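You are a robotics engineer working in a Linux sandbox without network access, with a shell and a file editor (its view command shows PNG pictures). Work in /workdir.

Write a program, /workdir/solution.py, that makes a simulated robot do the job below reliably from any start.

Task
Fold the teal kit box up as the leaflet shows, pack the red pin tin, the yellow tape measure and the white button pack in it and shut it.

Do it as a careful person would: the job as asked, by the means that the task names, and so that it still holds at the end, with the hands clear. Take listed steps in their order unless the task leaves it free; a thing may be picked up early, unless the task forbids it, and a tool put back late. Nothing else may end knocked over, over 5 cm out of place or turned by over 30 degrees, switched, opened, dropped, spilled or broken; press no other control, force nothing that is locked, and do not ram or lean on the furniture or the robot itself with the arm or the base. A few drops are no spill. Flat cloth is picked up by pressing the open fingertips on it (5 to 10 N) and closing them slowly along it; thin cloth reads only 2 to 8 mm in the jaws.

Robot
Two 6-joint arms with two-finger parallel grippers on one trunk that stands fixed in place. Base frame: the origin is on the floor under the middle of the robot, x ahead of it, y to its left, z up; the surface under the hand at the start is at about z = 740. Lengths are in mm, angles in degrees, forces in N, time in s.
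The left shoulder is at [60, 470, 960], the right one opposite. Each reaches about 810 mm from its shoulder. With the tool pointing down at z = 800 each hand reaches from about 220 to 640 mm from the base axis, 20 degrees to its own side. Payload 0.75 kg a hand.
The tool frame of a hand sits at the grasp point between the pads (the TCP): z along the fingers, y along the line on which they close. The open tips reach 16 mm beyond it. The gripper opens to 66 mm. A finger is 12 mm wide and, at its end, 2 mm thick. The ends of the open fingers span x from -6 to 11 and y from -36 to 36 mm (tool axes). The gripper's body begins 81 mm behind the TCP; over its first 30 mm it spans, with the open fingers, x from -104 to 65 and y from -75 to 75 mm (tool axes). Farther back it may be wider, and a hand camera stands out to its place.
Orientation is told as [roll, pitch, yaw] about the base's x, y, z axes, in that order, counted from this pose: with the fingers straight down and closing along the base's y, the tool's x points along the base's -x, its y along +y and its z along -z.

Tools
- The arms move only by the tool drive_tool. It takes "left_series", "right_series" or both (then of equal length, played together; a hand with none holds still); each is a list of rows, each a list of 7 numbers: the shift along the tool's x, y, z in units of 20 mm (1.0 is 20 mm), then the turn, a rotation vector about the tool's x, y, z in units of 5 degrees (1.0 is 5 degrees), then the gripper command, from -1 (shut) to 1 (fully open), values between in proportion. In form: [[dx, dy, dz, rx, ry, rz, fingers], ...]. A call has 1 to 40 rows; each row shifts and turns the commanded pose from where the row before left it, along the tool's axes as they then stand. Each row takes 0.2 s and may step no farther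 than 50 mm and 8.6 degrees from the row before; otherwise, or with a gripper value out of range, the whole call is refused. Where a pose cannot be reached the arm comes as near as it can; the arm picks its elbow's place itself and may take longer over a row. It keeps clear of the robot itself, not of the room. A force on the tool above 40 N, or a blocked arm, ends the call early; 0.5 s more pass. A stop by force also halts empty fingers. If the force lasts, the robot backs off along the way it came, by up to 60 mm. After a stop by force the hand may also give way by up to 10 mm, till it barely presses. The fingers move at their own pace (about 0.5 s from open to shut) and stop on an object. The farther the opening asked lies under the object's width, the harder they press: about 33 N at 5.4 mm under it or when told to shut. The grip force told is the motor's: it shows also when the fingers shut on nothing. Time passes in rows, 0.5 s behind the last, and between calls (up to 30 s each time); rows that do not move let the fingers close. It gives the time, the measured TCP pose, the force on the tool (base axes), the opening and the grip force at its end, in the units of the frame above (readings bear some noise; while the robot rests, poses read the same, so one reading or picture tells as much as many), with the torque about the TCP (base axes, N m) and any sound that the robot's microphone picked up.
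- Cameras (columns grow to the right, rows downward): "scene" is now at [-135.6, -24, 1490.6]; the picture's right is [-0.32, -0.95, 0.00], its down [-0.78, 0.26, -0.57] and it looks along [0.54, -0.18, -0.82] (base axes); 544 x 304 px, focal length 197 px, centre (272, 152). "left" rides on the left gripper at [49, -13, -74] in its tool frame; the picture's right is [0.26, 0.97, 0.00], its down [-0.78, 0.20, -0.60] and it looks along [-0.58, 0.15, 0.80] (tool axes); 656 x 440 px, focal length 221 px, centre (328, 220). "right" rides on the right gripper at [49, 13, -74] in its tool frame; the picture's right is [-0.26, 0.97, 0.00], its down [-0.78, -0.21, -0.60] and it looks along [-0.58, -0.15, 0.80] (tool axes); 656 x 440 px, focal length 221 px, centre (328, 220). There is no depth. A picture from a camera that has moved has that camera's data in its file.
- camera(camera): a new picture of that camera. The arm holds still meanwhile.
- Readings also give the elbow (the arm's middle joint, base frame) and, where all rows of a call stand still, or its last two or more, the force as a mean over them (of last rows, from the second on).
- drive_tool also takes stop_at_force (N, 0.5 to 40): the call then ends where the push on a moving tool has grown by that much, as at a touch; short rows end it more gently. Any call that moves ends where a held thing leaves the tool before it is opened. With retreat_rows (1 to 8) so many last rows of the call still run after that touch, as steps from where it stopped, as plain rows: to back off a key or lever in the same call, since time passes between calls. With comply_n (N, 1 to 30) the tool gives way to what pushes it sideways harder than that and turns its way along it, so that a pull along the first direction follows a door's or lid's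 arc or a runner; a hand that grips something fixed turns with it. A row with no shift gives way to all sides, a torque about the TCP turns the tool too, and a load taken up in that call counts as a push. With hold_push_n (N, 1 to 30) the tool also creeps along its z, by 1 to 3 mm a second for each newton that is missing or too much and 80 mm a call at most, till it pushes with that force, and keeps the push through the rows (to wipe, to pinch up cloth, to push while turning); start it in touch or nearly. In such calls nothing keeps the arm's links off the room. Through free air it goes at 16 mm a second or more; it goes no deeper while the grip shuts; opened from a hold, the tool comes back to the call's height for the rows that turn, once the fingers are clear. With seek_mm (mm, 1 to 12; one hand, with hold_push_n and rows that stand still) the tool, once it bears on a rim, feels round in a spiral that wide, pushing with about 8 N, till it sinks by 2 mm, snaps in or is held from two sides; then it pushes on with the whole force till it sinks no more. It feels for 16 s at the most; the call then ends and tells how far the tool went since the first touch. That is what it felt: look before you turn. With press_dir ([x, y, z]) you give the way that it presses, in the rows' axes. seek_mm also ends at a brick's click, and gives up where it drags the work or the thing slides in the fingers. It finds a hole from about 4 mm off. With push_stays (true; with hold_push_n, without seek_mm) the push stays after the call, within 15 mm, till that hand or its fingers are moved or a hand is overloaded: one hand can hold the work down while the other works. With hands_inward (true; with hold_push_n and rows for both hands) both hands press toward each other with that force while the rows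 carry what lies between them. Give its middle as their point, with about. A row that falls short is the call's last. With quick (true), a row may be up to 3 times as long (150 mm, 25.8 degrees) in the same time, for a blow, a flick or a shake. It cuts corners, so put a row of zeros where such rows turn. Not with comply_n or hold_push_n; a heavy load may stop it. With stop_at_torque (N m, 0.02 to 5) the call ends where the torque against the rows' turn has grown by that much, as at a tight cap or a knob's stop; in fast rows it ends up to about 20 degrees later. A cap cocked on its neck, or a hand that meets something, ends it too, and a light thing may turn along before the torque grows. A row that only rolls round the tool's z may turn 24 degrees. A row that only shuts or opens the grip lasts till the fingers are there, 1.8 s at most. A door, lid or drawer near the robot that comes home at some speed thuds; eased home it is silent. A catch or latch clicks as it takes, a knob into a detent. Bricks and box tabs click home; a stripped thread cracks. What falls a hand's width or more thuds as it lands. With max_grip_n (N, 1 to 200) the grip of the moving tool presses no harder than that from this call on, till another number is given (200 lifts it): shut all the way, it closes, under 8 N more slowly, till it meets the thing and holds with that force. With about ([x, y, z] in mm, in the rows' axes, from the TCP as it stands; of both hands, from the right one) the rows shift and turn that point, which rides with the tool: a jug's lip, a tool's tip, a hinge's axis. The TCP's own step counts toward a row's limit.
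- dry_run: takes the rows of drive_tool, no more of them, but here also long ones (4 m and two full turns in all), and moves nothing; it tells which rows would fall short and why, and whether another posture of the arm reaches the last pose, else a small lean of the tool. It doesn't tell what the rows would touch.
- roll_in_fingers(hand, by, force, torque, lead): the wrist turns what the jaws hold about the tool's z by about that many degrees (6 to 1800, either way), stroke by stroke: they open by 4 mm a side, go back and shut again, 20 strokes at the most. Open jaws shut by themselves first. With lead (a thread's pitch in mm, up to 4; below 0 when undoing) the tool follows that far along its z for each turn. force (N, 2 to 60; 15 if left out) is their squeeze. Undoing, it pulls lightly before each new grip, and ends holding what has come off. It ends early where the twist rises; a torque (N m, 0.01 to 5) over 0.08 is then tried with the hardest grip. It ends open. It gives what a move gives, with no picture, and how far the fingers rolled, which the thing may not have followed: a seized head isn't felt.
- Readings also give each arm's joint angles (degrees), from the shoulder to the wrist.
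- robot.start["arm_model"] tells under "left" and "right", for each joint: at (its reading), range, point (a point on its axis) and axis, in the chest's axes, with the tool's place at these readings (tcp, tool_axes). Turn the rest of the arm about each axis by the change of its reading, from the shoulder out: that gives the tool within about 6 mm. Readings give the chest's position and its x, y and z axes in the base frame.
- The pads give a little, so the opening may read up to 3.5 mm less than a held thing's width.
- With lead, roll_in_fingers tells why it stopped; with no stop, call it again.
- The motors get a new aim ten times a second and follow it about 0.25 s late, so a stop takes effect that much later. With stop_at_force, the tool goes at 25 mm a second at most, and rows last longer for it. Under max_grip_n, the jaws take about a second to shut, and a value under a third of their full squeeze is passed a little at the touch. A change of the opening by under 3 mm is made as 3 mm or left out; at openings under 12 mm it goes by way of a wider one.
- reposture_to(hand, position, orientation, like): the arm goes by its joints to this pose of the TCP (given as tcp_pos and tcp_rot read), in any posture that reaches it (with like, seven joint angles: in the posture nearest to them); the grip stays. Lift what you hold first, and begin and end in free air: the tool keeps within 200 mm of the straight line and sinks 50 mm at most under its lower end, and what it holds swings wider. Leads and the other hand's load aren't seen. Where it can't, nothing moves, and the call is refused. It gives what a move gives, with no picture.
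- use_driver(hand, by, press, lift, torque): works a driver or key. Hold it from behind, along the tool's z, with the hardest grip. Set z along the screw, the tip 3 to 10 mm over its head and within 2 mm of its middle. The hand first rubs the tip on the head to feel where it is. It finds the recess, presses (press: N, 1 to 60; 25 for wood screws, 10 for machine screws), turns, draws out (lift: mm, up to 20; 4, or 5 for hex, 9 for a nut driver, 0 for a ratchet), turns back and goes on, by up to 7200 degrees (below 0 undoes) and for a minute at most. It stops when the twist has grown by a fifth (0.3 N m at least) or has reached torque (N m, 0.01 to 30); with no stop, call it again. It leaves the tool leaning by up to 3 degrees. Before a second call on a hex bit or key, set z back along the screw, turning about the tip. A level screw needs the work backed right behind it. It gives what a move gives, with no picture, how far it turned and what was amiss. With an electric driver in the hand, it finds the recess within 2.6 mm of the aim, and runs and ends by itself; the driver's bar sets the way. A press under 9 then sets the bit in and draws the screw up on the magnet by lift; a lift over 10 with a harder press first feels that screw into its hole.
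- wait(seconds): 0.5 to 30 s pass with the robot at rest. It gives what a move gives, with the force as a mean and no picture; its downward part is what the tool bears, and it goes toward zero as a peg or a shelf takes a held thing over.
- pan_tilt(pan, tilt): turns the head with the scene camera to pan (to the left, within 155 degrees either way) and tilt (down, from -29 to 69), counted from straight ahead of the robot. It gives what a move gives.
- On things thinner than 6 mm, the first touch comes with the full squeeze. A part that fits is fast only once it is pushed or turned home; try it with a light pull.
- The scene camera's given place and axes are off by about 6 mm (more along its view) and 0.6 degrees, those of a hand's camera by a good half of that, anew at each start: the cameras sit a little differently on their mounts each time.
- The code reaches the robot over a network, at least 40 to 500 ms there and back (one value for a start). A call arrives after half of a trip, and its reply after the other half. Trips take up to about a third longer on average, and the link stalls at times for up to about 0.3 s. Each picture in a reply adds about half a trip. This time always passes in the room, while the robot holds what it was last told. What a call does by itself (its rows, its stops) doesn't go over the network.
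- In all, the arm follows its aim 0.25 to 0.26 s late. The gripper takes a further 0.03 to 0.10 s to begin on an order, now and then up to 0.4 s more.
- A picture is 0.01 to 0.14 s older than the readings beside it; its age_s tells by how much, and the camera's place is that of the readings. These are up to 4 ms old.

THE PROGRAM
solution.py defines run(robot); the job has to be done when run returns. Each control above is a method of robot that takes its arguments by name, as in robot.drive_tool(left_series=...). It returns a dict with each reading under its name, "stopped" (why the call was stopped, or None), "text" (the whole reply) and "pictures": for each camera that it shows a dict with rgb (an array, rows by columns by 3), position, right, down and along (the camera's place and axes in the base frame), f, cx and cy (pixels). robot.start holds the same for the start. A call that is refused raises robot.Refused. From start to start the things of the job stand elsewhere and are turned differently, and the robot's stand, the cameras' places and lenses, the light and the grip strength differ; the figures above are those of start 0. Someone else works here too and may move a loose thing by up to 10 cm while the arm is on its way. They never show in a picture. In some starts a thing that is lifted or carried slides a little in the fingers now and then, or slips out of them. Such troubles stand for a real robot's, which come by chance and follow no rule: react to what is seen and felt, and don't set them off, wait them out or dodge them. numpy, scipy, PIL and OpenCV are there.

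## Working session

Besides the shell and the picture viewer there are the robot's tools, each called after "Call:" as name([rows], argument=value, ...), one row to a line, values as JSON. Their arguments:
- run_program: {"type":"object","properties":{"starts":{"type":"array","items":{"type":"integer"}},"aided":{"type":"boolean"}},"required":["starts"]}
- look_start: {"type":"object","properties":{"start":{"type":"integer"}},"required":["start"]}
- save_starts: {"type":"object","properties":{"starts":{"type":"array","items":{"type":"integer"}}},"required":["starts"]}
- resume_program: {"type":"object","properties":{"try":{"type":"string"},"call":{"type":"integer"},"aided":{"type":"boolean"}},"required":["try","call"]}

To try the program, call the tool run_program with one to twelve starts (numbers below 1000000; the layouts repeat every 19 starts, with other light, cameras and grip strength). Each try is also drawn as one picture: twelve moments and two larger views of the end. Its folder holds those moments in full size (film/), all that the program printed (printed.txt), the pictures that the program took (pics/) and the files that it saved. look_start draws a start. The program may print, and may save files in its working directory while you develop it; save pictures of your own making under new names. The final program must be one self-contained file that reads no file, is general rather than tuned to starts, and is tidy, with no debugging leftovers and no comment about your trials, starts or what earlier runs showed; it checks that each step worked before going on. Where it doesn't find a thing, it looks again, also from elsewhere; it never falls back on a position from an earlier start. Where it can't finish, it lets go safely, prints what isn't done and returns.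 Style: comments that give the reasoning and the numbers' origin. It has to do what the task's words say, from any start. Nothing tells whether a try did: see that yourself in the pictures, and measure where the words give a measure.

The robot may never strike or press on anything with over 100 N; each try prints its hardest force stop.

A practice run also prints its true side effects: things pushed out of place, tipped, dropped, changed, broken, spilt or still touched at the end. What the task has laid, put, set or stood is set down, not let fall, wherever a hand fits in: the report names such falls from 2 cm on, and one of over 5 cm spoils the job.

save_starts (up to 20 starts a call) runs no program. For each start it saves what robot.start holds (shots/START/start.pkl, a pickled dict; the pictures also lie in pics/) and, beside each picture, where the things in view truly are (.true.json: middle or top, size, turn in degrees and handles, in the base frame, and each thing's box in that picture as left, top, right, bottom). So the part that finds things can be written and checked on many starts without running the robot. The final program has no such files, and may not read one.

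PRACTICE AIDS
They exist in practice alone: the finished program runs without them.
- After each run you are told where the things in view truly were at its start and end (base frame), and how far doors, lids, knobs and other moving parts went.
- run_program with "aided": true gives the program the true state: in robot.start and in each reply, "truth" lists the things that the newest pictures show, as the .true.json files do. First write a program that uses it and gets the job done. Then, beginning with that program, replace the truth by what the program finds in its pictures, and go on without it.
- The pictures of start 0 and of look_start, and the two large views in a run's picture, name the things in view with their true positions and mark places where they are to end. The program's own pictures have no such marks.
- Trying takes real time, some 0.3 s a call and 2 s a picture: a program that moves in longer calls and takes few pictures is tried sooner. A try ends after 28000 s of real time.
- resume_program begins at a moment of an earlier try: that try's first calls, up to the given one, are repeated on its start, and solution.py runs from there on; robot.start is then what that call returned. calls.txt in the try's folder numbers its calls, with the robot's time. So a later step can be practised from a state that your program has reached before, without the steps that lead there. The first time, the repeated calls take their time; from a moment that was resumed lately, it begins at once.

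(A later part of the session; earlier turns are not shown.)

```bash
cd /workdir/dev; cat src/d_room.py src/e_place.py
```

```text
# ---------------------------------------------------------------------------------------------
# Keeping clear. The hand is a few blocks in the tool frame, as (x, |y|, distance behind the tips).
# ---------------------------------------------------------------------------------------------
HAND_BLOCKS = np.array([[[-30, -1, 97], [31, 75, 141]],      # the rail of the fingers
                        [[28, -1, 81], [61, 34, 108]],       # the hand camera
                        [[-108, -1, 111], [-28, 23, 158]],   # the housing opposite to it
                        [[-36, -1, 141], [32, 34, 240]]],    # the wrist
                       float)
BLOCK_POINTS = np.array([(x, y, -back) for low, high in HAND_BLOCKS for x in (low[0], high[0])
                         for y in (-high[1], high[1]) for back in (low[2], high[2])])
# The robot stops a hand that, by its own readings, comes nearer to its deck than this x, below this height.
DECK_EDGE, DECK_TOP = 177.0, 885.0
# A margin (mm) that is good enough; more counts for nothing.
AMPLE = 12.0


def block_gap(points, low, high):
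    """The least distance of some points from a block; below 0 if one is inside."""
    beyond = np.maximum(low - points, points - high)
    return (length(np.maximum(beyond, 0)) + np.minimum(beyond.max(-1), 0)).min(-1, initial=np.inf)


def hand_gap(pose, points):
    """How far the nearest of some points is from a hand. A finger is a wedge 51 mm long."""
    local = (points - pose.p) @ pose.R * [1, 1, -1]
    local[:, 1] = np.abs(local[:, 1])
    k = np.clip(local[:, 2:], 0, 51)
    finger = (vec(-4.7, pose.opening / 2, 0) + k * [-0.37, 0.1, 0],
              vec(4.7, pose.opening / 2 + 2.3, 97) + k * [0.41, 0.42, 0])
    return min(block_gap(local, low, high) for low, high in (finger, *HAND_BLOCKS))


def hand_points(pose):
    """The corners of a hand's blocks, and then points on the backs of its fingers."""
    fingers = [(x, s * (pose.opening / 2 + 2.3 + 0.42 * k), -k) for s in (1, -1)
               for x, k in ((-24, 51), (26, 51), (0, 24), (0, 0))]
    return pose.p[..., None, :] + np.vstack([BLOCK_POINTS, fingers]) @ np.swapaxes(pose.R, -1, -2)


def hands_gap(a, b):
    """The margin between two hands; the robot itself keeps them some 15 mm apart."""
    def outline(pose):
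        corners = hand_points(pose)
        blocks = corners[:len(BLOCK_POINTS)].reshape(-1, 8, 1, 3)
        return np.vstack([corners, ((blocks + blocks.transpose(0, 2, 1, 3)) / 2).reshape(-1, 3)])
    return min(hand_gap(a, outline(b)), hand_gap(b, outline(a))) - 18


def box_points(box, without=()):
    """Points along the edges of the box's panels."""
    frames = [(box.frame(name), EDGES[name][0]) for name in PANELS if name not in without]
    return np.vstack([p + points @ R.T for (p, R), points in frames])


def raised(box, without=()):
    points = box_points(box, without)
    return points[points[:, 2] > TABLE + 8]


def clearance(poses, points):
    """The least gap that some poses of a hand leave to some points and, but for the fingers, to the table."""
    return min(min(hand_gap(pose, points), hand_points(pose)[:len(BLOCK_POINTS), 2].min() - TABLE + 5) for pose in poses)


def touching(point, R, push, toward=-Z):
    """The pose in which the shut fingertips bear on a point, with the corner that lies toward a direction."""
    return Pose(point - R[:, 0] * np.clip(8 * toward @ R[:, 0], -1, 1) * 4.7, R, 0, push)


def facing(hand, point):
    """The heading from a hand's shoulder to a point."""
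    return angle_of(*(point - shoulder(hand))[1::-1])


def other(hand):
    return HANDS[hand == 'left']


class Leaflet:
    """It stands on a foot line 420 mm long, is 265 mm high and leans back by 30 degrees."""

    def __init__(self, foot, yaw):
        self.foot, self.R = vec(foot[0], foot[1], TABLE), rot(Z, yaw)

    def gap(self, points, beside=0.0):
        local = (points - self.foot) @ self.R
        local[..., 0] = local[..., 0] * cos(30) - local[..., 2] * sin(30)
        return block_gap(local, vec(0, -210 - beside, -50), vec(400, 210 + beside, 265 + beside)) - 4


class Board:
    """The notions board, 100 by 270 mm, taken as high as the things on it."""

    def __init__(self, centre, yaw):
        self.centre, self.R = vec(centre[0], centre[1], TABLE), rot(Z, yaw)

    def gap(self, points):
        return block_gap((points - self.centre) @ self.R, vec(-50, -135, -50), vec(50, 135, 31))


class Room:
    """The robot among the things on the table: what leaves room, and how a hand gets somewhere."""
    PARK = {'left': Pose((330, 520, 1000), aim(-30, 80), FULL_OPENING),
            'right': Pose((330, -330, 980), aim(50, 75), FULL_OPENING)}

    def __init__(self, body):
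        self.body, self.arms = body, body.arms
        self.box = self.leaflet = self.board = None

    def margin(self, hand, pose, fingers_clear=True):
        """The least margin (mm) that a pose, or each of a stack, leaves to the joints' limits and the furnishings."""
        arm = self.arms[hand]
        q = arm.joints(pose)
        # A joint's degree counts as 3 mm; 4 degrees stay in hand for sag and pressing.
        reach = 3 * (inside_range(q) - 4)
        p, R, joints = chain(hand, q + arm.lag[:, 0] + arm.give(q, pose))
        corners = hand_points(pose)
        both = np.concatenate([corners + 10 * X, hand_points(pose.but(p=p + R @ TIP, R=R))], -2)
        deck = np.maximum(both[..., 0] - DECK_EDGE, both[..., 2] - DECK_TOP).min(-1)
        elbow, wrist = joints[2][0][..., None, :], joints[3][0][..., None, :]
        forearm = wrist + (elbow - wrist) * np.linspace(0, 0.6, 4)[:, None]
        # Only the hand's corners are tested, so the leaflet is taken a little wider and higher than it is.
        return np.min([reach, deck, self.leaflet.gap(corners, 20), self.leaflet.gap(forearm) - 45,
                       self.board.gap(corners[..., :None if fingers_clear else len(BLOCK_POINTS), :])], axis=0)

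    def lying_margin(self, box, placings):
        """The margin that the box itself leaves to the leaflet and the board, at each of some placings."""
        flat = box.placed(0 * Z)
        points = np.vstack([flat.at(*corner, 0, name) for name, panel in PANELS.items()
                            for corner in np.vstack([panel.outline, (panel.outline + np.roll(panel.outline, 1, 0)) / 2])])
        points = points[length(points[:, :2] / [88, 120]) > 1]
        points = points @ np.swapaxes(rot(Z, placings[..., 2]), -1, -2) + (placings * [1, 1, 0])[..., None, :]
        return np.minimum(self.leaflet.gap(points, 5), self.board.gap(points) - 4)

    def route(self, hand, pose):
        """Poses that lead up, over and down to a pose, by the lowest way that is clear."""
        arm, points, neighbour = self.arms[hand], raised(self.box), self.arms[other(hand)].goal
        start, best = arm.goal.free(), None

        def margin(at):
            gap = hands_gap(at, neighbour) if length(at.p - neighbour.p) < 520 else np.inf
            return min(self.margin(hand, at), hand_gap(at, points), gap, hand_points(at)[:, 2].min() - TABLE)

        enough = min(15, margin(start), margin(pose)) - 2
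        for height in (0, 820, 870, 930, 1010, 1080):
            ends = [end.shifted(max(height - end.p[2], 0) * Z) for end in (start, pose)]
            if height and not all(map(arm.reaches, ends)):
                continue
            over = arm.swing(*ends)
            worst = min(map(margin, over + [start.toward(ends[0], 0.5), pose.toward(ends[1], 0.5)]))
            if best is None or worst > best[0]:
                best = (worst, over + [pose])
            if worst >= enough:
                break
        return best[1] if best[0] > min(enough, 0) - 6 else None

    def go(self, hand, pose, within=None):
        """Takes a hand to a pose through free air; the other hand is parked if it bars the way."""
        for _ in range(3):
            route = self.route(hand, pose)
            if route is None and pose is not self.PARK[hand]:
                self.park(other(hand))
                route = self.route(hand, pose)
            if route is None:
                raise Failed(f'there is no clear way for the {hand} hand')
            if self.body.fly(hand, *route, step=32, within=within):
                return
            self.body.move(hand, self.arms[hand].pose.free(25), step=8)
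        raise Failed(f'the {hand} hand was stopped on its way')

    def park(self, hand):
        if length(self.arms[hand].goal.p - self.PARK[hand].p) > 5:
            self.go(hand, self.PARK[hand])

    def press(self, hand, pose):
        """Comes down on a pose from above and takes up its push."""
        self.go(hand, pose.free(10), within=2)
        self.body.move(hand, pose.free(), pose, step=4)

    def let_go(self, hand, rise=25.0):
        """Takes the push off where the hand stands, so that the springy arm does not drag the box."""
        arm = self.arms[hand]
        here = arm.pose.but(opening=arm.goal.opening)
        self.body.move(hand, here.but(push=arm.goal.push / 2), here, here.free(rise), step=6)


# ---------------------------------------------------------------------------------------------
# Placing the box. The strip between the deck and the leaflet is hardly wider than the blank, so
# before a step the box is slid, if need be, to a place that leaves room for it and for the next.
# ---------------------------------------------------------------------------------------------
# Fingers hold on card about twice as well as card holds on the table (0.8 against 0.4).
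TABLE_FRICTION, SLIDING_PRESS = 0.4, 9.0
PLACINGS = np.stack(np.meshgrid(np.arange(264, 470, 6.0), np.arange(-40, 381, 20.0), np.arange(-35, 26, 5.0)), -1).reshape(-1, 3)


class Way:
    """One way of doing a step: its settings, each hand's key poses in the frame of the box (the first is
    where it hovers and looks), and the gap that these leave to the box and between the hands.
    A step is given as a function that yields its ways for a box, the best liked first."""

    def __init__(self, settings, poses, gap):
        self.settings, self.poses, self.gap = settings, poses, gap
        if len(poses) == 2:
            self.gap = min(gap, *(hands_gap(a, b) for a in poses['left'][1:] for b in poses['right'][1:]))


def handles(hand):
    """The step of pressing on the box to slide it: the left hand on the flat lid, the right on the flat front or the floor."""
    def step(box):
        if hand == 'left':
            places = (200, 150, 245) if box['back'] < 4 else ()
        else:
            places = ((-105, -162) if box['front'] + box['top'] + box['inner'] < 5 else ()) + (-20, 25)
        points = raised(box)
        for elevation in (80, 64, 48):
            for v in places:
                for u in (0, 45, -45):
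                    for heading in (-75, -30) if hand == 'left' else (70,):
                        pose = touching(box.at(u, v, CARD), aim(heading, elevation), -SLIDING_PRESS * Z)
                        yield Way(pose, {hand: [pose]}, clearance([pose], points))
    return step


class Placer(Room):
    def rate(self, step, placings):
        """For each placing of the box, the best margin among a step's ways, and the way that has it."""
        best, chosen = np.full(len(placings), -25.0), np.full(len(placings), None)
        for way in step(self.box.placed(0 * Z)):
            margin = np.full(len(placings), min(way.gap, AMPLE))
            for hand, poses in way.poses.items():
                for pose in poses[::-1]:
                    rivals = margin > best + 1
                    if rivals.any():
                        margin[rivals] = np.minimum(margin[rivals], self.margin(hand, pose.placed(placings[rivals])))
            better = margin > best + 1
            best[better], chosen[better] = margin[better], way
            if np.all(best >= AMPLE - 1):
                break
        return best, chosen

    def choose(self, step):
        margins, ways = self.rate(step, self.box.placing[None])
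        return margins[0], ways[0]

    def best_handle(self, hand, placings):
        """The way for a hand to press on the box that has the best margin at the worst of some placings."""
        best = (-np.inf, None)
        for way in handles(hand)(self.box.placed(0 * Z)):
            margin = min(way.gap, self.margin(hand, way.settings.placed(placings)).min())
            if margin > best[0] + 1:
                best = (margin, way.settings)
            if margin > 8:
                break
        return best

    def slide_path(self, end):
        """Placings that lead from the box's to another, past the leaflet and the board: margin and list."""
        start = self.box.placing
        near = min(start[0], end[0])
        best, allowed = (-np.inf, None), min(*self.lying_margin(self.box, np.array([start, end])), 5) - 2
        for via in (start, vec(near, end[1], start[2]), vec(near, start[1], end[2]), vec(near, *np.maximum(start, end)[1:])):
            path = [start]
            for corner in (via, end):
                count = int(np.ceil(length((corner - path[-1]) * [1, 1, 4]) / 6))
                path += list(np.linspace(path[-1], corner, count + 1)[1:])
            margin = self.lying_margin(self.box, np.array(path)).min() - allowed
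            if margin > best[0]:
                best = (margin, np.array(path))
            if margin >= 0:
                break
        return best

    def best_placing(self, step, later):
        """Where the box should go for a step, with an eye to some later steps."""
        # The table ends 375 mm before the leaflet.
        placings = PLACINGS[PLACINGS[:, 0] >= min(self.box['x'], self.leaflet.foot[0] - 260)]
        lying = self.lying_margin(self.box, placings)
        placings, lying = placings[lying > 0], lying[lying > 0]
        margin = np.minimum(self.rate(step, placings)[0], lying)
        placings, margin = placings[margin > -12], margin[margin > -12]
        for hand in HANDS:
            margin = np.minimum(margin, self.rate(handles(hand), placings)[0] + 6)
        good = margin > margin.max(initial=-12) - 6
        placings, worth = placings[good], margin[good]
        # A mm of margin is worth 25 mm of sliding, and a slide that is saved about 150 mm.
        worth -= length((placings - self.box.placing) * [1, 1, 3]) / 25
        share = np.ones(len(placings))
        for following in later:
            share = np.minimum(share, np.clip((self.rate(following, placings)[0] + 2) / 10, 0, 1))
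            worth += 6 * share
        best = (-np.inf, None)
        for i in np.argsort(-worth)[:60]:
            if worth[i] <= best[0]:
                break
            ends = np.array([self.box.placing, placings[i]])
            lack = min(0, self.slide_path(placings[i])[0], *(self.best_handle(hand, ends)[0] for hand in HANDS))
            if worth[i] + 3 * lack > best[0] and lack > -8:
                best = (worth[i] + 3 * lack, placings[i])
        return best[1]

    def slide(self, placing):
        """Both hands press on the box and take it to a placing."""
        body, arms, placings = self.body, self.arms, self.slide_path(placing)[1]
        paths = {hand: list(map(self.best_handle(hand, placings)[1].placed, placings)) for hand in HANDS}
        for hand, path in paths.items():
            self.go(hand, path[0].free(70))
        self.observe(*HANDS)
        if length(self.box.placing - placings[0]) > 6:
            return
        for hand, path in paths.items():
            body.fly(hand, path[0].free(10), within=2)
        body.play({hand: body.path(hand, [path[0].free(), path[0]], 3) for hand, path in paths.items()})
        body.play({hand: [b.but(push=b.push + (b.p - a.p) / max(length(b.p - a.p), 2) * TABLE_FRICTION * SLIDING_PRESS)
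                          for a, b in zip(path, path[1:])] for hand, path in paths.items()})
        # The arms are soft, so they are led on by what they still lack.
        for _ in range(3):
            lack = {hand: (paths[hand][-1].p - arms[hand].pose.p) * [1, 1, 0] for hand in HANDS}
            if max(map(length, lack.values())) < 2.5:
                break
            body.play({hand: body.path(hand, [arms[hand].goal.shifted(lack[hand])], 3) for hand in HANDS})
        ends = {hand: paths[hand][-1].but(p=arms[hand].pose.p) for hand in HANDS}
        body.play({hand: body.path(hand, [end, end.free(), end.free(15)], 5) + body.path(hand, [end.free(70)], 20)[-3:]
                   for hand, end in ends.items()})
        self.box = self.box.placed(placing)
        self.observe(*HANDS)

    def get_ready(self, step, later=()):
        """Makes room for a step, takes the hands to where they hover for it, and looks at the box from
        there, since it may have been moved meanwhile. Gives the settings of the best way to do the step."""
        slides = 0
        for _ in range(10):
            margin, way = self.choose(step)
            if margin < -2 * slides and slides < 5:
                placing, slides = self.best_placing(step, later), slides + 1
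                if placing is not None and length(placing - self.box.placing) > 4:
                    self.slide(placing)
                continue
            if margin < -10:
                break
            hovers = {hand: poses[0].placed(self.box.placing) for hand, poses in way.poses.items()}
            away = [hand for hand, pose in hovers.items() if self.arms[hand].goal.steps_to(pose, 45) > 1]
            if not away and self.body.looked:
                return way.settings
            for hand in HANDS:
                if hand not in hovers or hand in away and len(hovers) == 2 and hands_gap(self.arms[hand].goal, hovers[other(hand)]) < 10:
                    self.park(hand)
            for hand in away:
                self.go(hand, hovers[hand])
            self.observe(*hovers)
        raise Failed('there is no room on the table for the next step')
```

```bash
cd /workdir/dev; cat src/f_stroke.py src/h_lid.py
```

```text
# ---------------------------------------------------------------------------------------------
# Folding a flap with one hand. One fingertip pins the card just inside the crease, the other takes
# the flap's edge, and the hand leans over about the first; so the blank is not pushed about.
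# ---------------------------------------------------------------------------------------------
# A crease that was bent to an angle springs back to SET_SHARE of what lay beyond SET_FROM degrees.
SET_SHARE, SET_FROM = 0.6, 14.0
# A crease's spring (N mm for each degree and each mm of its length).
CREASE_STIFFNESS = 0.047
# At a greater lean the rail of the fingers would come down on the card.
MOST_LEAN = 50.0
# Under this angle a flap's rim sticks to the finger that presses on it (friction 0.7); above, it slides.
STICKING = 33.0
# A fingertip sinks into what it presses on by 1 mm for 17 N. With the outer tip so much lower than the inner
# one (mm), it bears two thirds of the load, and so reaches down to the very bottom of a flat flap's rim.
DIP = 3.5
# For each flap: where along its crease it may be taken, the heading of a hand that closes across it, and its span.
GRIPS = {'far': ((0, 55, -55), -90, 51), 'near': ((0, 55, -55), -90, 51),
         'far wing': ((-205, -240), -90, 43), 'near wing': ((205, 240), -90, 43), 'tuck': ((0, 40, -40), 0, 44)}


def set_after(bend):
    return SET_SHARE * (bend - SET_FROM)


def crease_moment(name, now, bend):
    """What it takes (N mm) to bend a crease that rests at one angle to another."""
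    panel = PANELS[name]
    return CREASE_STIFFNESS * np.ptp(panel.outline @ panel.axis[:2]) * max(bend - max(now, set_after(bend)), 0)


class Stroke:
    """One stroke on a flap, at a place along its crease."""

    def __init__(self, box, name, along):
        panel, (_, heading, self.span) = PANELS[name], GRIPS[name]
        self.name, self.set = name, max(box[name], 0.0)
        self.outward, self.axis = box.R @ panel.outward, box.R @ panel.axis
        self.crease = box.at(*(panel.crease + along * panel.axis)[:2], CARD)
        self.upright = aim(box['yaw'] + heading, 90)
        if self.set < STICKING:
            # The open jaws have to span the inner tip's inset and the flap, with some mm to spare.
            self.inset = min(62 - self.span * cos(self.set), 15)
            self.opening = self.inset + self.span * cos(self.set) + 3.5
        else:
            # The outer tip has to come down beyond the flap's edge, which is less sure when it is raised.
            beyond = self.span * cos(self.set) + 4 + 4 * sin(self.set)
            self.inset = min(FULL_OPENING - beyond, 42)
            self.opening = min(self.inset + beyond + 1, FULL_OPENING)
        # A new crease takes 4 N at the rim, and a fingertip holds on a rim with 0.3 of the squeeze.
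        self.squeeze = np.interp(self.set, [2, 10], [VARIANT['G'], 8])
        self.lean = np.interp(self.inset, [26, 42], [MOST_LEAN, 42])
        self.hover = self.pose(-3, self.opening, 0).but(opening=FULL_OPENING).free(80)

    def pose(self, lean, opening, press, bend=0.0, drag=0.0, outer=0.0):
        """The inner tip is on the card, and the hand drags away from the flap with so many N. The outer tip
        bears a share of the press."""
        turn = rot(self.axis, lean)
        half = turn @ self.outward * opening / 2
        # As the flap leans over, the outer tip's push passes ever nearer to the inner tip.
        moment = crease_moment(self.name, self.set, bend) * np.clip(1 + self.inset * cos(bend) / 40, 0, 1)
        return Pose(self.crease - self.inset * self.outward + half, turn @ self.upright, opening,
                    -press * Z - drag * self.outward, np.cross(half, press * Z) * (1 - 2 * outer) + self.axis * moment)

    def pinned_at(self, pose):
        """Takes the crease to lie by the inner tip of a pose; the blank moves with that tip."""
        self.crease = self.crease + (pose.finger(-self.outward) + self.inset * self.outward - self.crease) * [1, 1, 0]

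    def opening_for(self, lean, bend):
        """The opening at which the outer finger holds the flap at an angle, by its face or else by its tip."""
        crease = vec(self.inset * cos(lean) - CARD / 2 * sin(lean), -self.inset * sin(lean) - CARD / 2 * cos(lean))
        along = vec(cos(bend - lean), sin(bend - lean))
        root = crease + CARD / 2 * vec(along[1], -along[0])
        edge = root + self.span * along
        tip = root + along * min(self.span, -root[1] / max(along[1], 0.01))
        return max(edge[0] - 0.1 * edge[1], tip[0])

    def holding(self, lean, bend, press, drag=0.0, under=0.0, outer=0.0):
        """The jaws hold the flap at an angle, and are asked for so many mm less than that takes."""
        opening = self.opening_for(lean, bend)
        return self.pose(lean, opening, press, bend, drag, outer).but(opening=opening - under)

    def carried(self, lean):
        """The flap's angle at a lean, while its edge sticks to the finger where it was caught."""
        sine = (self.span * sin(self.set) + self.inset * sin(lean)) / self.span
        return max(self.set, lean + min(np.degrees(np.arcsin(min(sine, 1))), 60))


def strokes_on(name):
    """The step of folding a flap: the strokes that it takes from here on, at any place along the crease."""
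    def step(box):
        points = raised(box, [part for part, panel in PANELS.items() if name in (part, panel.parent)])
        for hand in HANDS if name in ('far', 'near') else ('left',):
            for along in GRIPS[name][0]:
                now, last = Stroke(box, name, along), Stroke(box.but({name: max(box[name], 70)}), name, along)
                poses = [now.hover, now.pose(-3, now.opening, 20, outer=0.5), now.holding(now.lean, now.carried(now.lean), 16),
                         last.holding(last.lean, 140, 14)]
                yield Way((hand, along), {hand: poses}, clearance(poses, points))
    return step


class Folder(Placer):
    def set_astride(self, hand, stroke):
        """Sets the fingertips down on both sides of a flat flap. Gives the lean and the press, or None if it is stopped."""
        body, arm = self.body, self.arms[hand]
        lean, press = -np.degrees(DIP / stroke.opening), 13
        for again in (False, True, True):
            if not body.move(hand, stroke.pose(lean, stroke.opening, press, outer=0.6), step=4):
                return None
            # The force that is read includes the joints' friction, and must stay well under the robot's stop at 40 N.
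            press = np.clip(press + 28 - length(arm.force), 12, 22)
            lack = DIP - (arm.pose.finger(-stroke.outward) - arm.pose.finger(stroke.outward))[2]
            if again and abs(lack) < 0.4:
                break
            lean -= np.clip(1.3 * lack, -1.2, 1.2)
        return lean, press

    def catch_rim(self, hand, stroke):
        """The inner tip pulls the rim against the outer finger. Gives the press that it then has, or None if that fails."""
        body, arm = self.body, self.arms[hand]
        if stroke.set > 8:
            press = 13
            body.move(hand, stroke.pose(0, stroke.opening, press), step=4)
            catch = [stroke.holding(0, stroke.set, press, 2, under) for under in (-2, 0, 2, 5, 8, 11, 11, 11)]
        else:
            astride = self.set_astride(hand, stroke)
            if astride is None:
                return None
            lean, press = astride
            catch = [stroke.holding(lean + more, stroke.set, press, 3, under, outer) for more, under, outer in
                     ((0.6, 0, 0.3), (0.6, 3, 0.3), (0, 3, 0.6), (0, 6, 0.6), (0, 13, 0.6), (0.7, 13, 0.4), (1.5, 13, 0.15), (2.2, 13, 0), (3, 13, 0))]
        if not body.play({hand: catch}, max_grip_n=stroke.squeeze) or body.reply[hand + '_gripper_force'] < 2:
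            return None
        stroke.inset = np.clip(stroke.inset + arm.opening + 1 - stroke.opening_for(0, stroke.set), 3, 22)
        stroke.pinned_at(arm.pose)
        return press

    def lean_over(self, hand, stroke, press):
        """The jaws squeeze the rim so hard that friction lifts it as the hand leans; hardest and slowest till a new crease
        has given, at about 20 degrees. Gives the lean that is reached and whether the rim came along."""
        stages = [(stroke.squeeze, np.arange(2, 28, 2.5)), (7, (30, 35, 40, 45, 50))]
        for squeeze, leans in stages if stroke.set < 8 else [(stroke.squeeze, (2, 6, 11, 16, 21, 26, 32, 38, 44, 50))]:
            path = [stroke.holding(a, stroke.carried(a), press - max(a - 25, 0) / 5, 3, 8) for a in leans]
            if not self.body.play({hand: path}, max_grip_n=squeeze) or self.body.reply[hand + '_gripper_force'] < 1.5:
                return leans[-1], False
        return leans[-1], True

    def lift(self, name, hand, along):
        """Raises a flap from the table. Each lean leaves it higher, so the next catches its rim further up on the finger."""
        body, arm, stroke = self.body, self.arms[hand], Stroke(self.box, name, along)
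        start = stroke.pose(-3, stroke.opening, 0)
        body.fly(hand, start.free(10 + stroke.span * sin(stroke.set)), within=1.8)
        body.move(hand, start, step=4)
        press = self.catch_rim(hand, stroke)
        if press:
            lean, caught = self.lean_over(hand, stroke, press)
            # A leaning fingertip bites into the card. So it stays where it is till the hand is upright again.
            stroke.pinned_at(arm.pose)
            body.move(hand, stroke.pose(lean * 0.6, arm.opening + 3 * caught, 6), stroke.pose(0, arm.opening + 9 * caught, 3), step=20)
            if caught:
                self.box = self.box.but({name: set_after(stroke.carried(lean))})
        here = arm.pose.but(opening=arm.goal.opening)
        body.move(hand, here, here.free(8), here.but(opening=FULL_OPENING).free(16), step=6)
        body.fly(hand, stroke.hover)
        self.observe(hand)

    def stroke(self, name, hand, along, bend, squeeze, press):
        """Takes a flap that stands steeply enough to slide on the finger, and bends it far over."""
        body, stroke = self.body, Stroke(self.box, name, along)
        lean, reached, start = stroke.lean, stroke.carried(stroke.lean), stroke.pose(-2, stroke.opening, 0)
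        body.fly(hand, start.free(stroke.span * sin(stroke.set) + 12), within=1.5)
        body.fly(hand, start.free(10), step=10, within=2.5)
        body.move(hand, start, stroke.pose(0, stroke.opening, 16), step=4)
        path = [stroke.holding(a, stroke.carried(a), 16 - a / 25) for a in np.linspace(0, lean, 11)]
        body.move(hand, *path, step=16, max_grip_n=18)
        folding = [stroke.holding(lean, a, np.interp(a, [125, 160], [14, press])) for a in np.arange(bend, min(reached, bend - 1), -6)[::-1]]
        body.play({hand: body.path(hand, folding, 10) + folding[-1:] * 3}, max_grip_n=squeeze)
        wide = np.minimum(stroke.opening_for(lean, reached) + vec(0, 6, 14), FULL_OPENING)
        body.move(hand, stroke.pose(lean, wide[0], 5), stroke.pose(lean - 22, wide[1], 6), stroke.pose(lean - 32, wide[2], 0),
                  stroke.pose(8, stroke.opening, 0).free(8), step=12)
        body.fly(hand, stroke.hover)
        self.box = self.box.but({name: max(stroke.set, min(set_after(bend), 85))})
        self.observe(hand)

    def lift_flap(self, name, later):
        for _ in range(14):
            if self.box[name] >= STICKING:
                return
            self.lift(name, *self.get_ready(strokes_on(name), later))
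        if self.box[name] < STICKING:
            raise Failed(f'the {name} flap does not come off the table')

    def fold(self, name, wanted, enough, bend, squeeze, press, later):
        """Strokes a flap till it rests at the wanted angle; a lesser one is enough once it gains no more."""
        gain = np.inf
        for _ in range(5):
            self.lift_flap(name, later)
            before = self.box[name]
            if before >= wanted or before >= enough and gain < 2.5:
                return
            self.stroke(name, *self.get_ready(strokes_on(name), later), bend, squeeze, press)
            gain = self.box[name] - before
        if self.box[name] < enough:
            raise Failed(f'the {name} flap does not stay folded')


# ---------------------------------------------------------------------------------------------
# The back wall and the lid.
# ---------------------------------------------------------------------------------------------
LIFTED = 58.0


def made_up(box):
    """The box as it will be once its front is locked and the lid's flaps are folded."""
    return box.but({name: max(box[name], 88) for name in ('far', 'near', 'front', 'top', 'inner', 'far wing', 'near wing')},
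                   tuck=max(box['tuck'], 70))


def lifting_pose(box, wing, back, opening):
    """The left hand on a wing, by which it lifts the lid. It pulls outward as well, so that the lid's own crease stays straight."""
    bent, s = box.but(back=back), np.sign(PANELS[wing].outward[0])
    R = aim(box['yaw'] - 90, 62 + back + box['lid'])
    pull = (1.8 * bent.inward('back') + 2.5 * bent.frame('back')[1][:, 1]) * (back > box['back'])
    return Pose(bent.at(s * (WING_CREASE + 22), 195, CARD / 2, wing), R, opening, pull)


def lid_pose(box, back, lid, radius, force):
    """The shut left hand pushing on the lid from behind, so many mm from its crease."""
    bent = box.but(back=back, lid=lid)
    R = aim(box['yaw'] - 90, np.interp(back + lid, [40, 90, 160], [18, 32, 55]))
    return touching(bent.at(0, LID_CREASE + radius, 0, 'lid'), R, force * bent.inward('lid'), bent.inward('lid'))


def behind_lid(box, radius):
    start = lid_pose(box, box['back'], box['lid'], radius, 0)
    return [start.shifted(60 * box.R[:, 1]), start.shifted(12 * box.R[:, 1])]


def tuck_pose(box, lid, tuck):
    """The shut right hand pushing on the tuck flap from the front."""
    bent, radius = box.but(back=90, lid=lid, tuck=tuck), 29
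    force = crease_moment('tuck', box['tuck'], tuck) / radius
    return touching(bent.at(0, TUCK_CREASE + radius, 0, 'tuck'), aim(box['yaw'] + 90, 36),
                    force * bent.inward('tuck'), bent.inward('tuck'))


def on_ridge(box, push):
    """The right hand lying on the top of the front wall, which a fingertip would slip off."""
    R = aim(box['yaw'] + 90, 33)
    return Pose(box.at(0, -72, WALL + CARD + 0.5) + 14 * R[:, 2] + 10.4 * R[:, 0] * np.sign(R[2, 0]), R, 0, box.R @ vec(0, *push))


def back_step(box):
    box = made_up(box)
    rest, upright = box.but(back=max(box['back'], set_after(LIFTED))), box.but(back=92)
    pushing = [*behind_lid(rest, 122), lid_pose(box, 92, 0, 122, 2)]
    for wing in ('far wing', 'near wing'):
        lifting = [lifting_pose(box, wing, box['back'], 28).free(70)] + [lifting_pose(box, wing, a, 0) for a in (0, LIFTED)]
        for v, elevation, spin in ((20, 56, -90), (8, 64, -90), (20, 56, 0), (-5, 76, -90), (-5, 70, 0)):
            hold = holding(box, 'right', v, elevation, -14 * Z, spin)
            yield Way((wing, hold), {'left': lifting * (box['back'] < 18) + pushing, 'right': [hold.free(80), hold]},
                      clearance([hold], raised(upright)) + 4)


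def shut_step(box):
    box = made_up(box).but(back=max(box['back'], 45))
    left = [*behind_lid(box, 110), lid_pose(box, 90, 0, 110, 2), lid_pose(box, 90, 90, 75, 18)]
    right = [on_ridge(box, (0, 0)).free(50), on_ridge(box, (3, -14)), tuck_pose(box, 66, 55), tuck_pose(box, 75, 100)]
    yield Way((), {'left': left, 'right': right}, AMPLE)


class Lid(Tray):
    def lift_lid(self, wing):
        body, box = self.body, self.box
        start = lifting_pose(box, wing, box['back'], 28)
        body.fly('left', start.free(32), within=2)
        body.fly('left', start, step=10)
        body.play({'left': [start.but(opening=0)] * 6}, max_grip_n=14)
        body.follow('left', [lifting_pose(box, wing, a, 0) for a in np.linspace(box['back'], LIFTED, 9)[1:]], every=4, limit=(6, 6), step=12)
        down = [lifting_pose(box, wing, a, 0).free() for a in np.linspace(LIFTED, set_after(LIFTED), 4)]
        loose = down[-1].but(opening=30)
        body.move('left', *down, loose, loose, loose.shifted(-55 * loose.R[:, 2]), step=12)
        self.box = box.but(back=set_after(LIFTED))

    def raise_back(self, wing, hold):
        body = self.body
        self.press('right', hold.placed(self.box.placing))
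        if self.box['back'] < 18:
            self.lift_lid(wing)
            self.go('left', behind_lid(self.box, 122)[0])
            self.observe('left')
        box = self.box
        if box['back'] >= 18:
            angles = np.linspace(box['back'], 92, 9)
            body.fly('left', behind_lid(box, 122)[1], within=3)
            body.follow('left', [lid_pose(box, a, box['lid'], 122, a / 50) for a in angles], every=3, step=12)
            self.box = box.but(back=set_after(92))
            body.move('left', *[lid_pose(box, a, box['lid'], 122, 0) for a in np.linspace(92, 40, 5)],
                      behind_lid(self.box, 122)[0], step=16)
        self.let_go('right', 80)
        self.observe(*HANDS)

    def fold_back(self, later):
        for _ in range(4):
            if self.box['back'] > 28:
                return
            self.raise_back(*self.get_ready(back_step, later))
        if self.box['back'] < 25:
            raise Failed('the back wall does not stay up')

    def push_shut(self):
        body, box, V = self.body, self.box, self.box.R[:, 1]
        self.press('right', on_ridge(box, (3, -14)))
        body.fly('left', behind_lid(box, 110)[1], within=3)
        body.heard = ''
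        # The back wall has to stand before the wings come down, which is from 43 degrees of the lid on.
        body.follow('left', [lid_pose(box, a, box['lid'], 110, a / 45) for a in np.linspace(box['back'], 90, 6)], every=3, step=12)
        body.follow('left', [lid_pose(box, 90, a, np.interp(a, [0, 66], [110, 75]), 3) for a in (12, 24, 35, 44, 52, 58)
                             if a > box['lid'] or a == 58], step=8)
        clear = tuck_pose(box, 66, box['tuck']).free().shifted(-22 * V)
        self.let_go('right', 8)
        body.fly('right', self.arms['right'].goal.shifted(-45 * V), clear, step=12, within=2)
        body.follow('left', [lid_pose(box, 90, a, 75, 3.5) for a in (63, 66, 66)])
        body.look('right')
        # The left hand leans forward against the push on the tuck flap.
        last = tuck_pose(box, 66, 105)
        braced = lid_pose(box, 90, 66, 75, 5)
        body.follow('left', [braced.but(push=braced.push - 0.3 * last.push)], limit=(14, 10))
        body.follow('right', [tuck_pose(box, 66, a) for a in np.linspace(min(box['tuck'], 95), 105, 4)])
        for lid in (70, 73, 76):
            down = lid_pose(box, 90, lid, 75, 6)
            body.play({hand: body.path(hand, [pose.shifted(self.arms[hand].ahead)], 3) for hand, pose in
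                       (('left', down.but(push=down.push - 0.3 * last.push)), ('right', tuck_pose(box, lid, 104)))})
        body.follow('left', [lid_pose(box, 90, 78, 75, 6)])
        body.move('right', self.arms['right'].pose.free(3).shifted(-12 * V), clear.shifted(-25 * V), step=8)
        body.look('right')
        for lid, force in ((84, 7), (90, 8), (90, 14), (90, 20)):
            body.follow('left', [lid_pose(box, 90, lid, 75, force)], limit=(10, 3))
        self.let_go('left', 40)
        body.fly('left', self.arms['left'].goal.free(90).shifted(40 * V))
        self.box = box.but(back=90, lid=90, tuck=90)
        self.observe(*HANDS)

    def shut(self):
        for _ in range(2):
            self.get_ready(shut_step)
            self.push_shut()
            if self.box['back'] + self.box['lid'] > 170 and self.box['lid'] > 84:
                return
        raise Failed('the lid does not stay shut')
```

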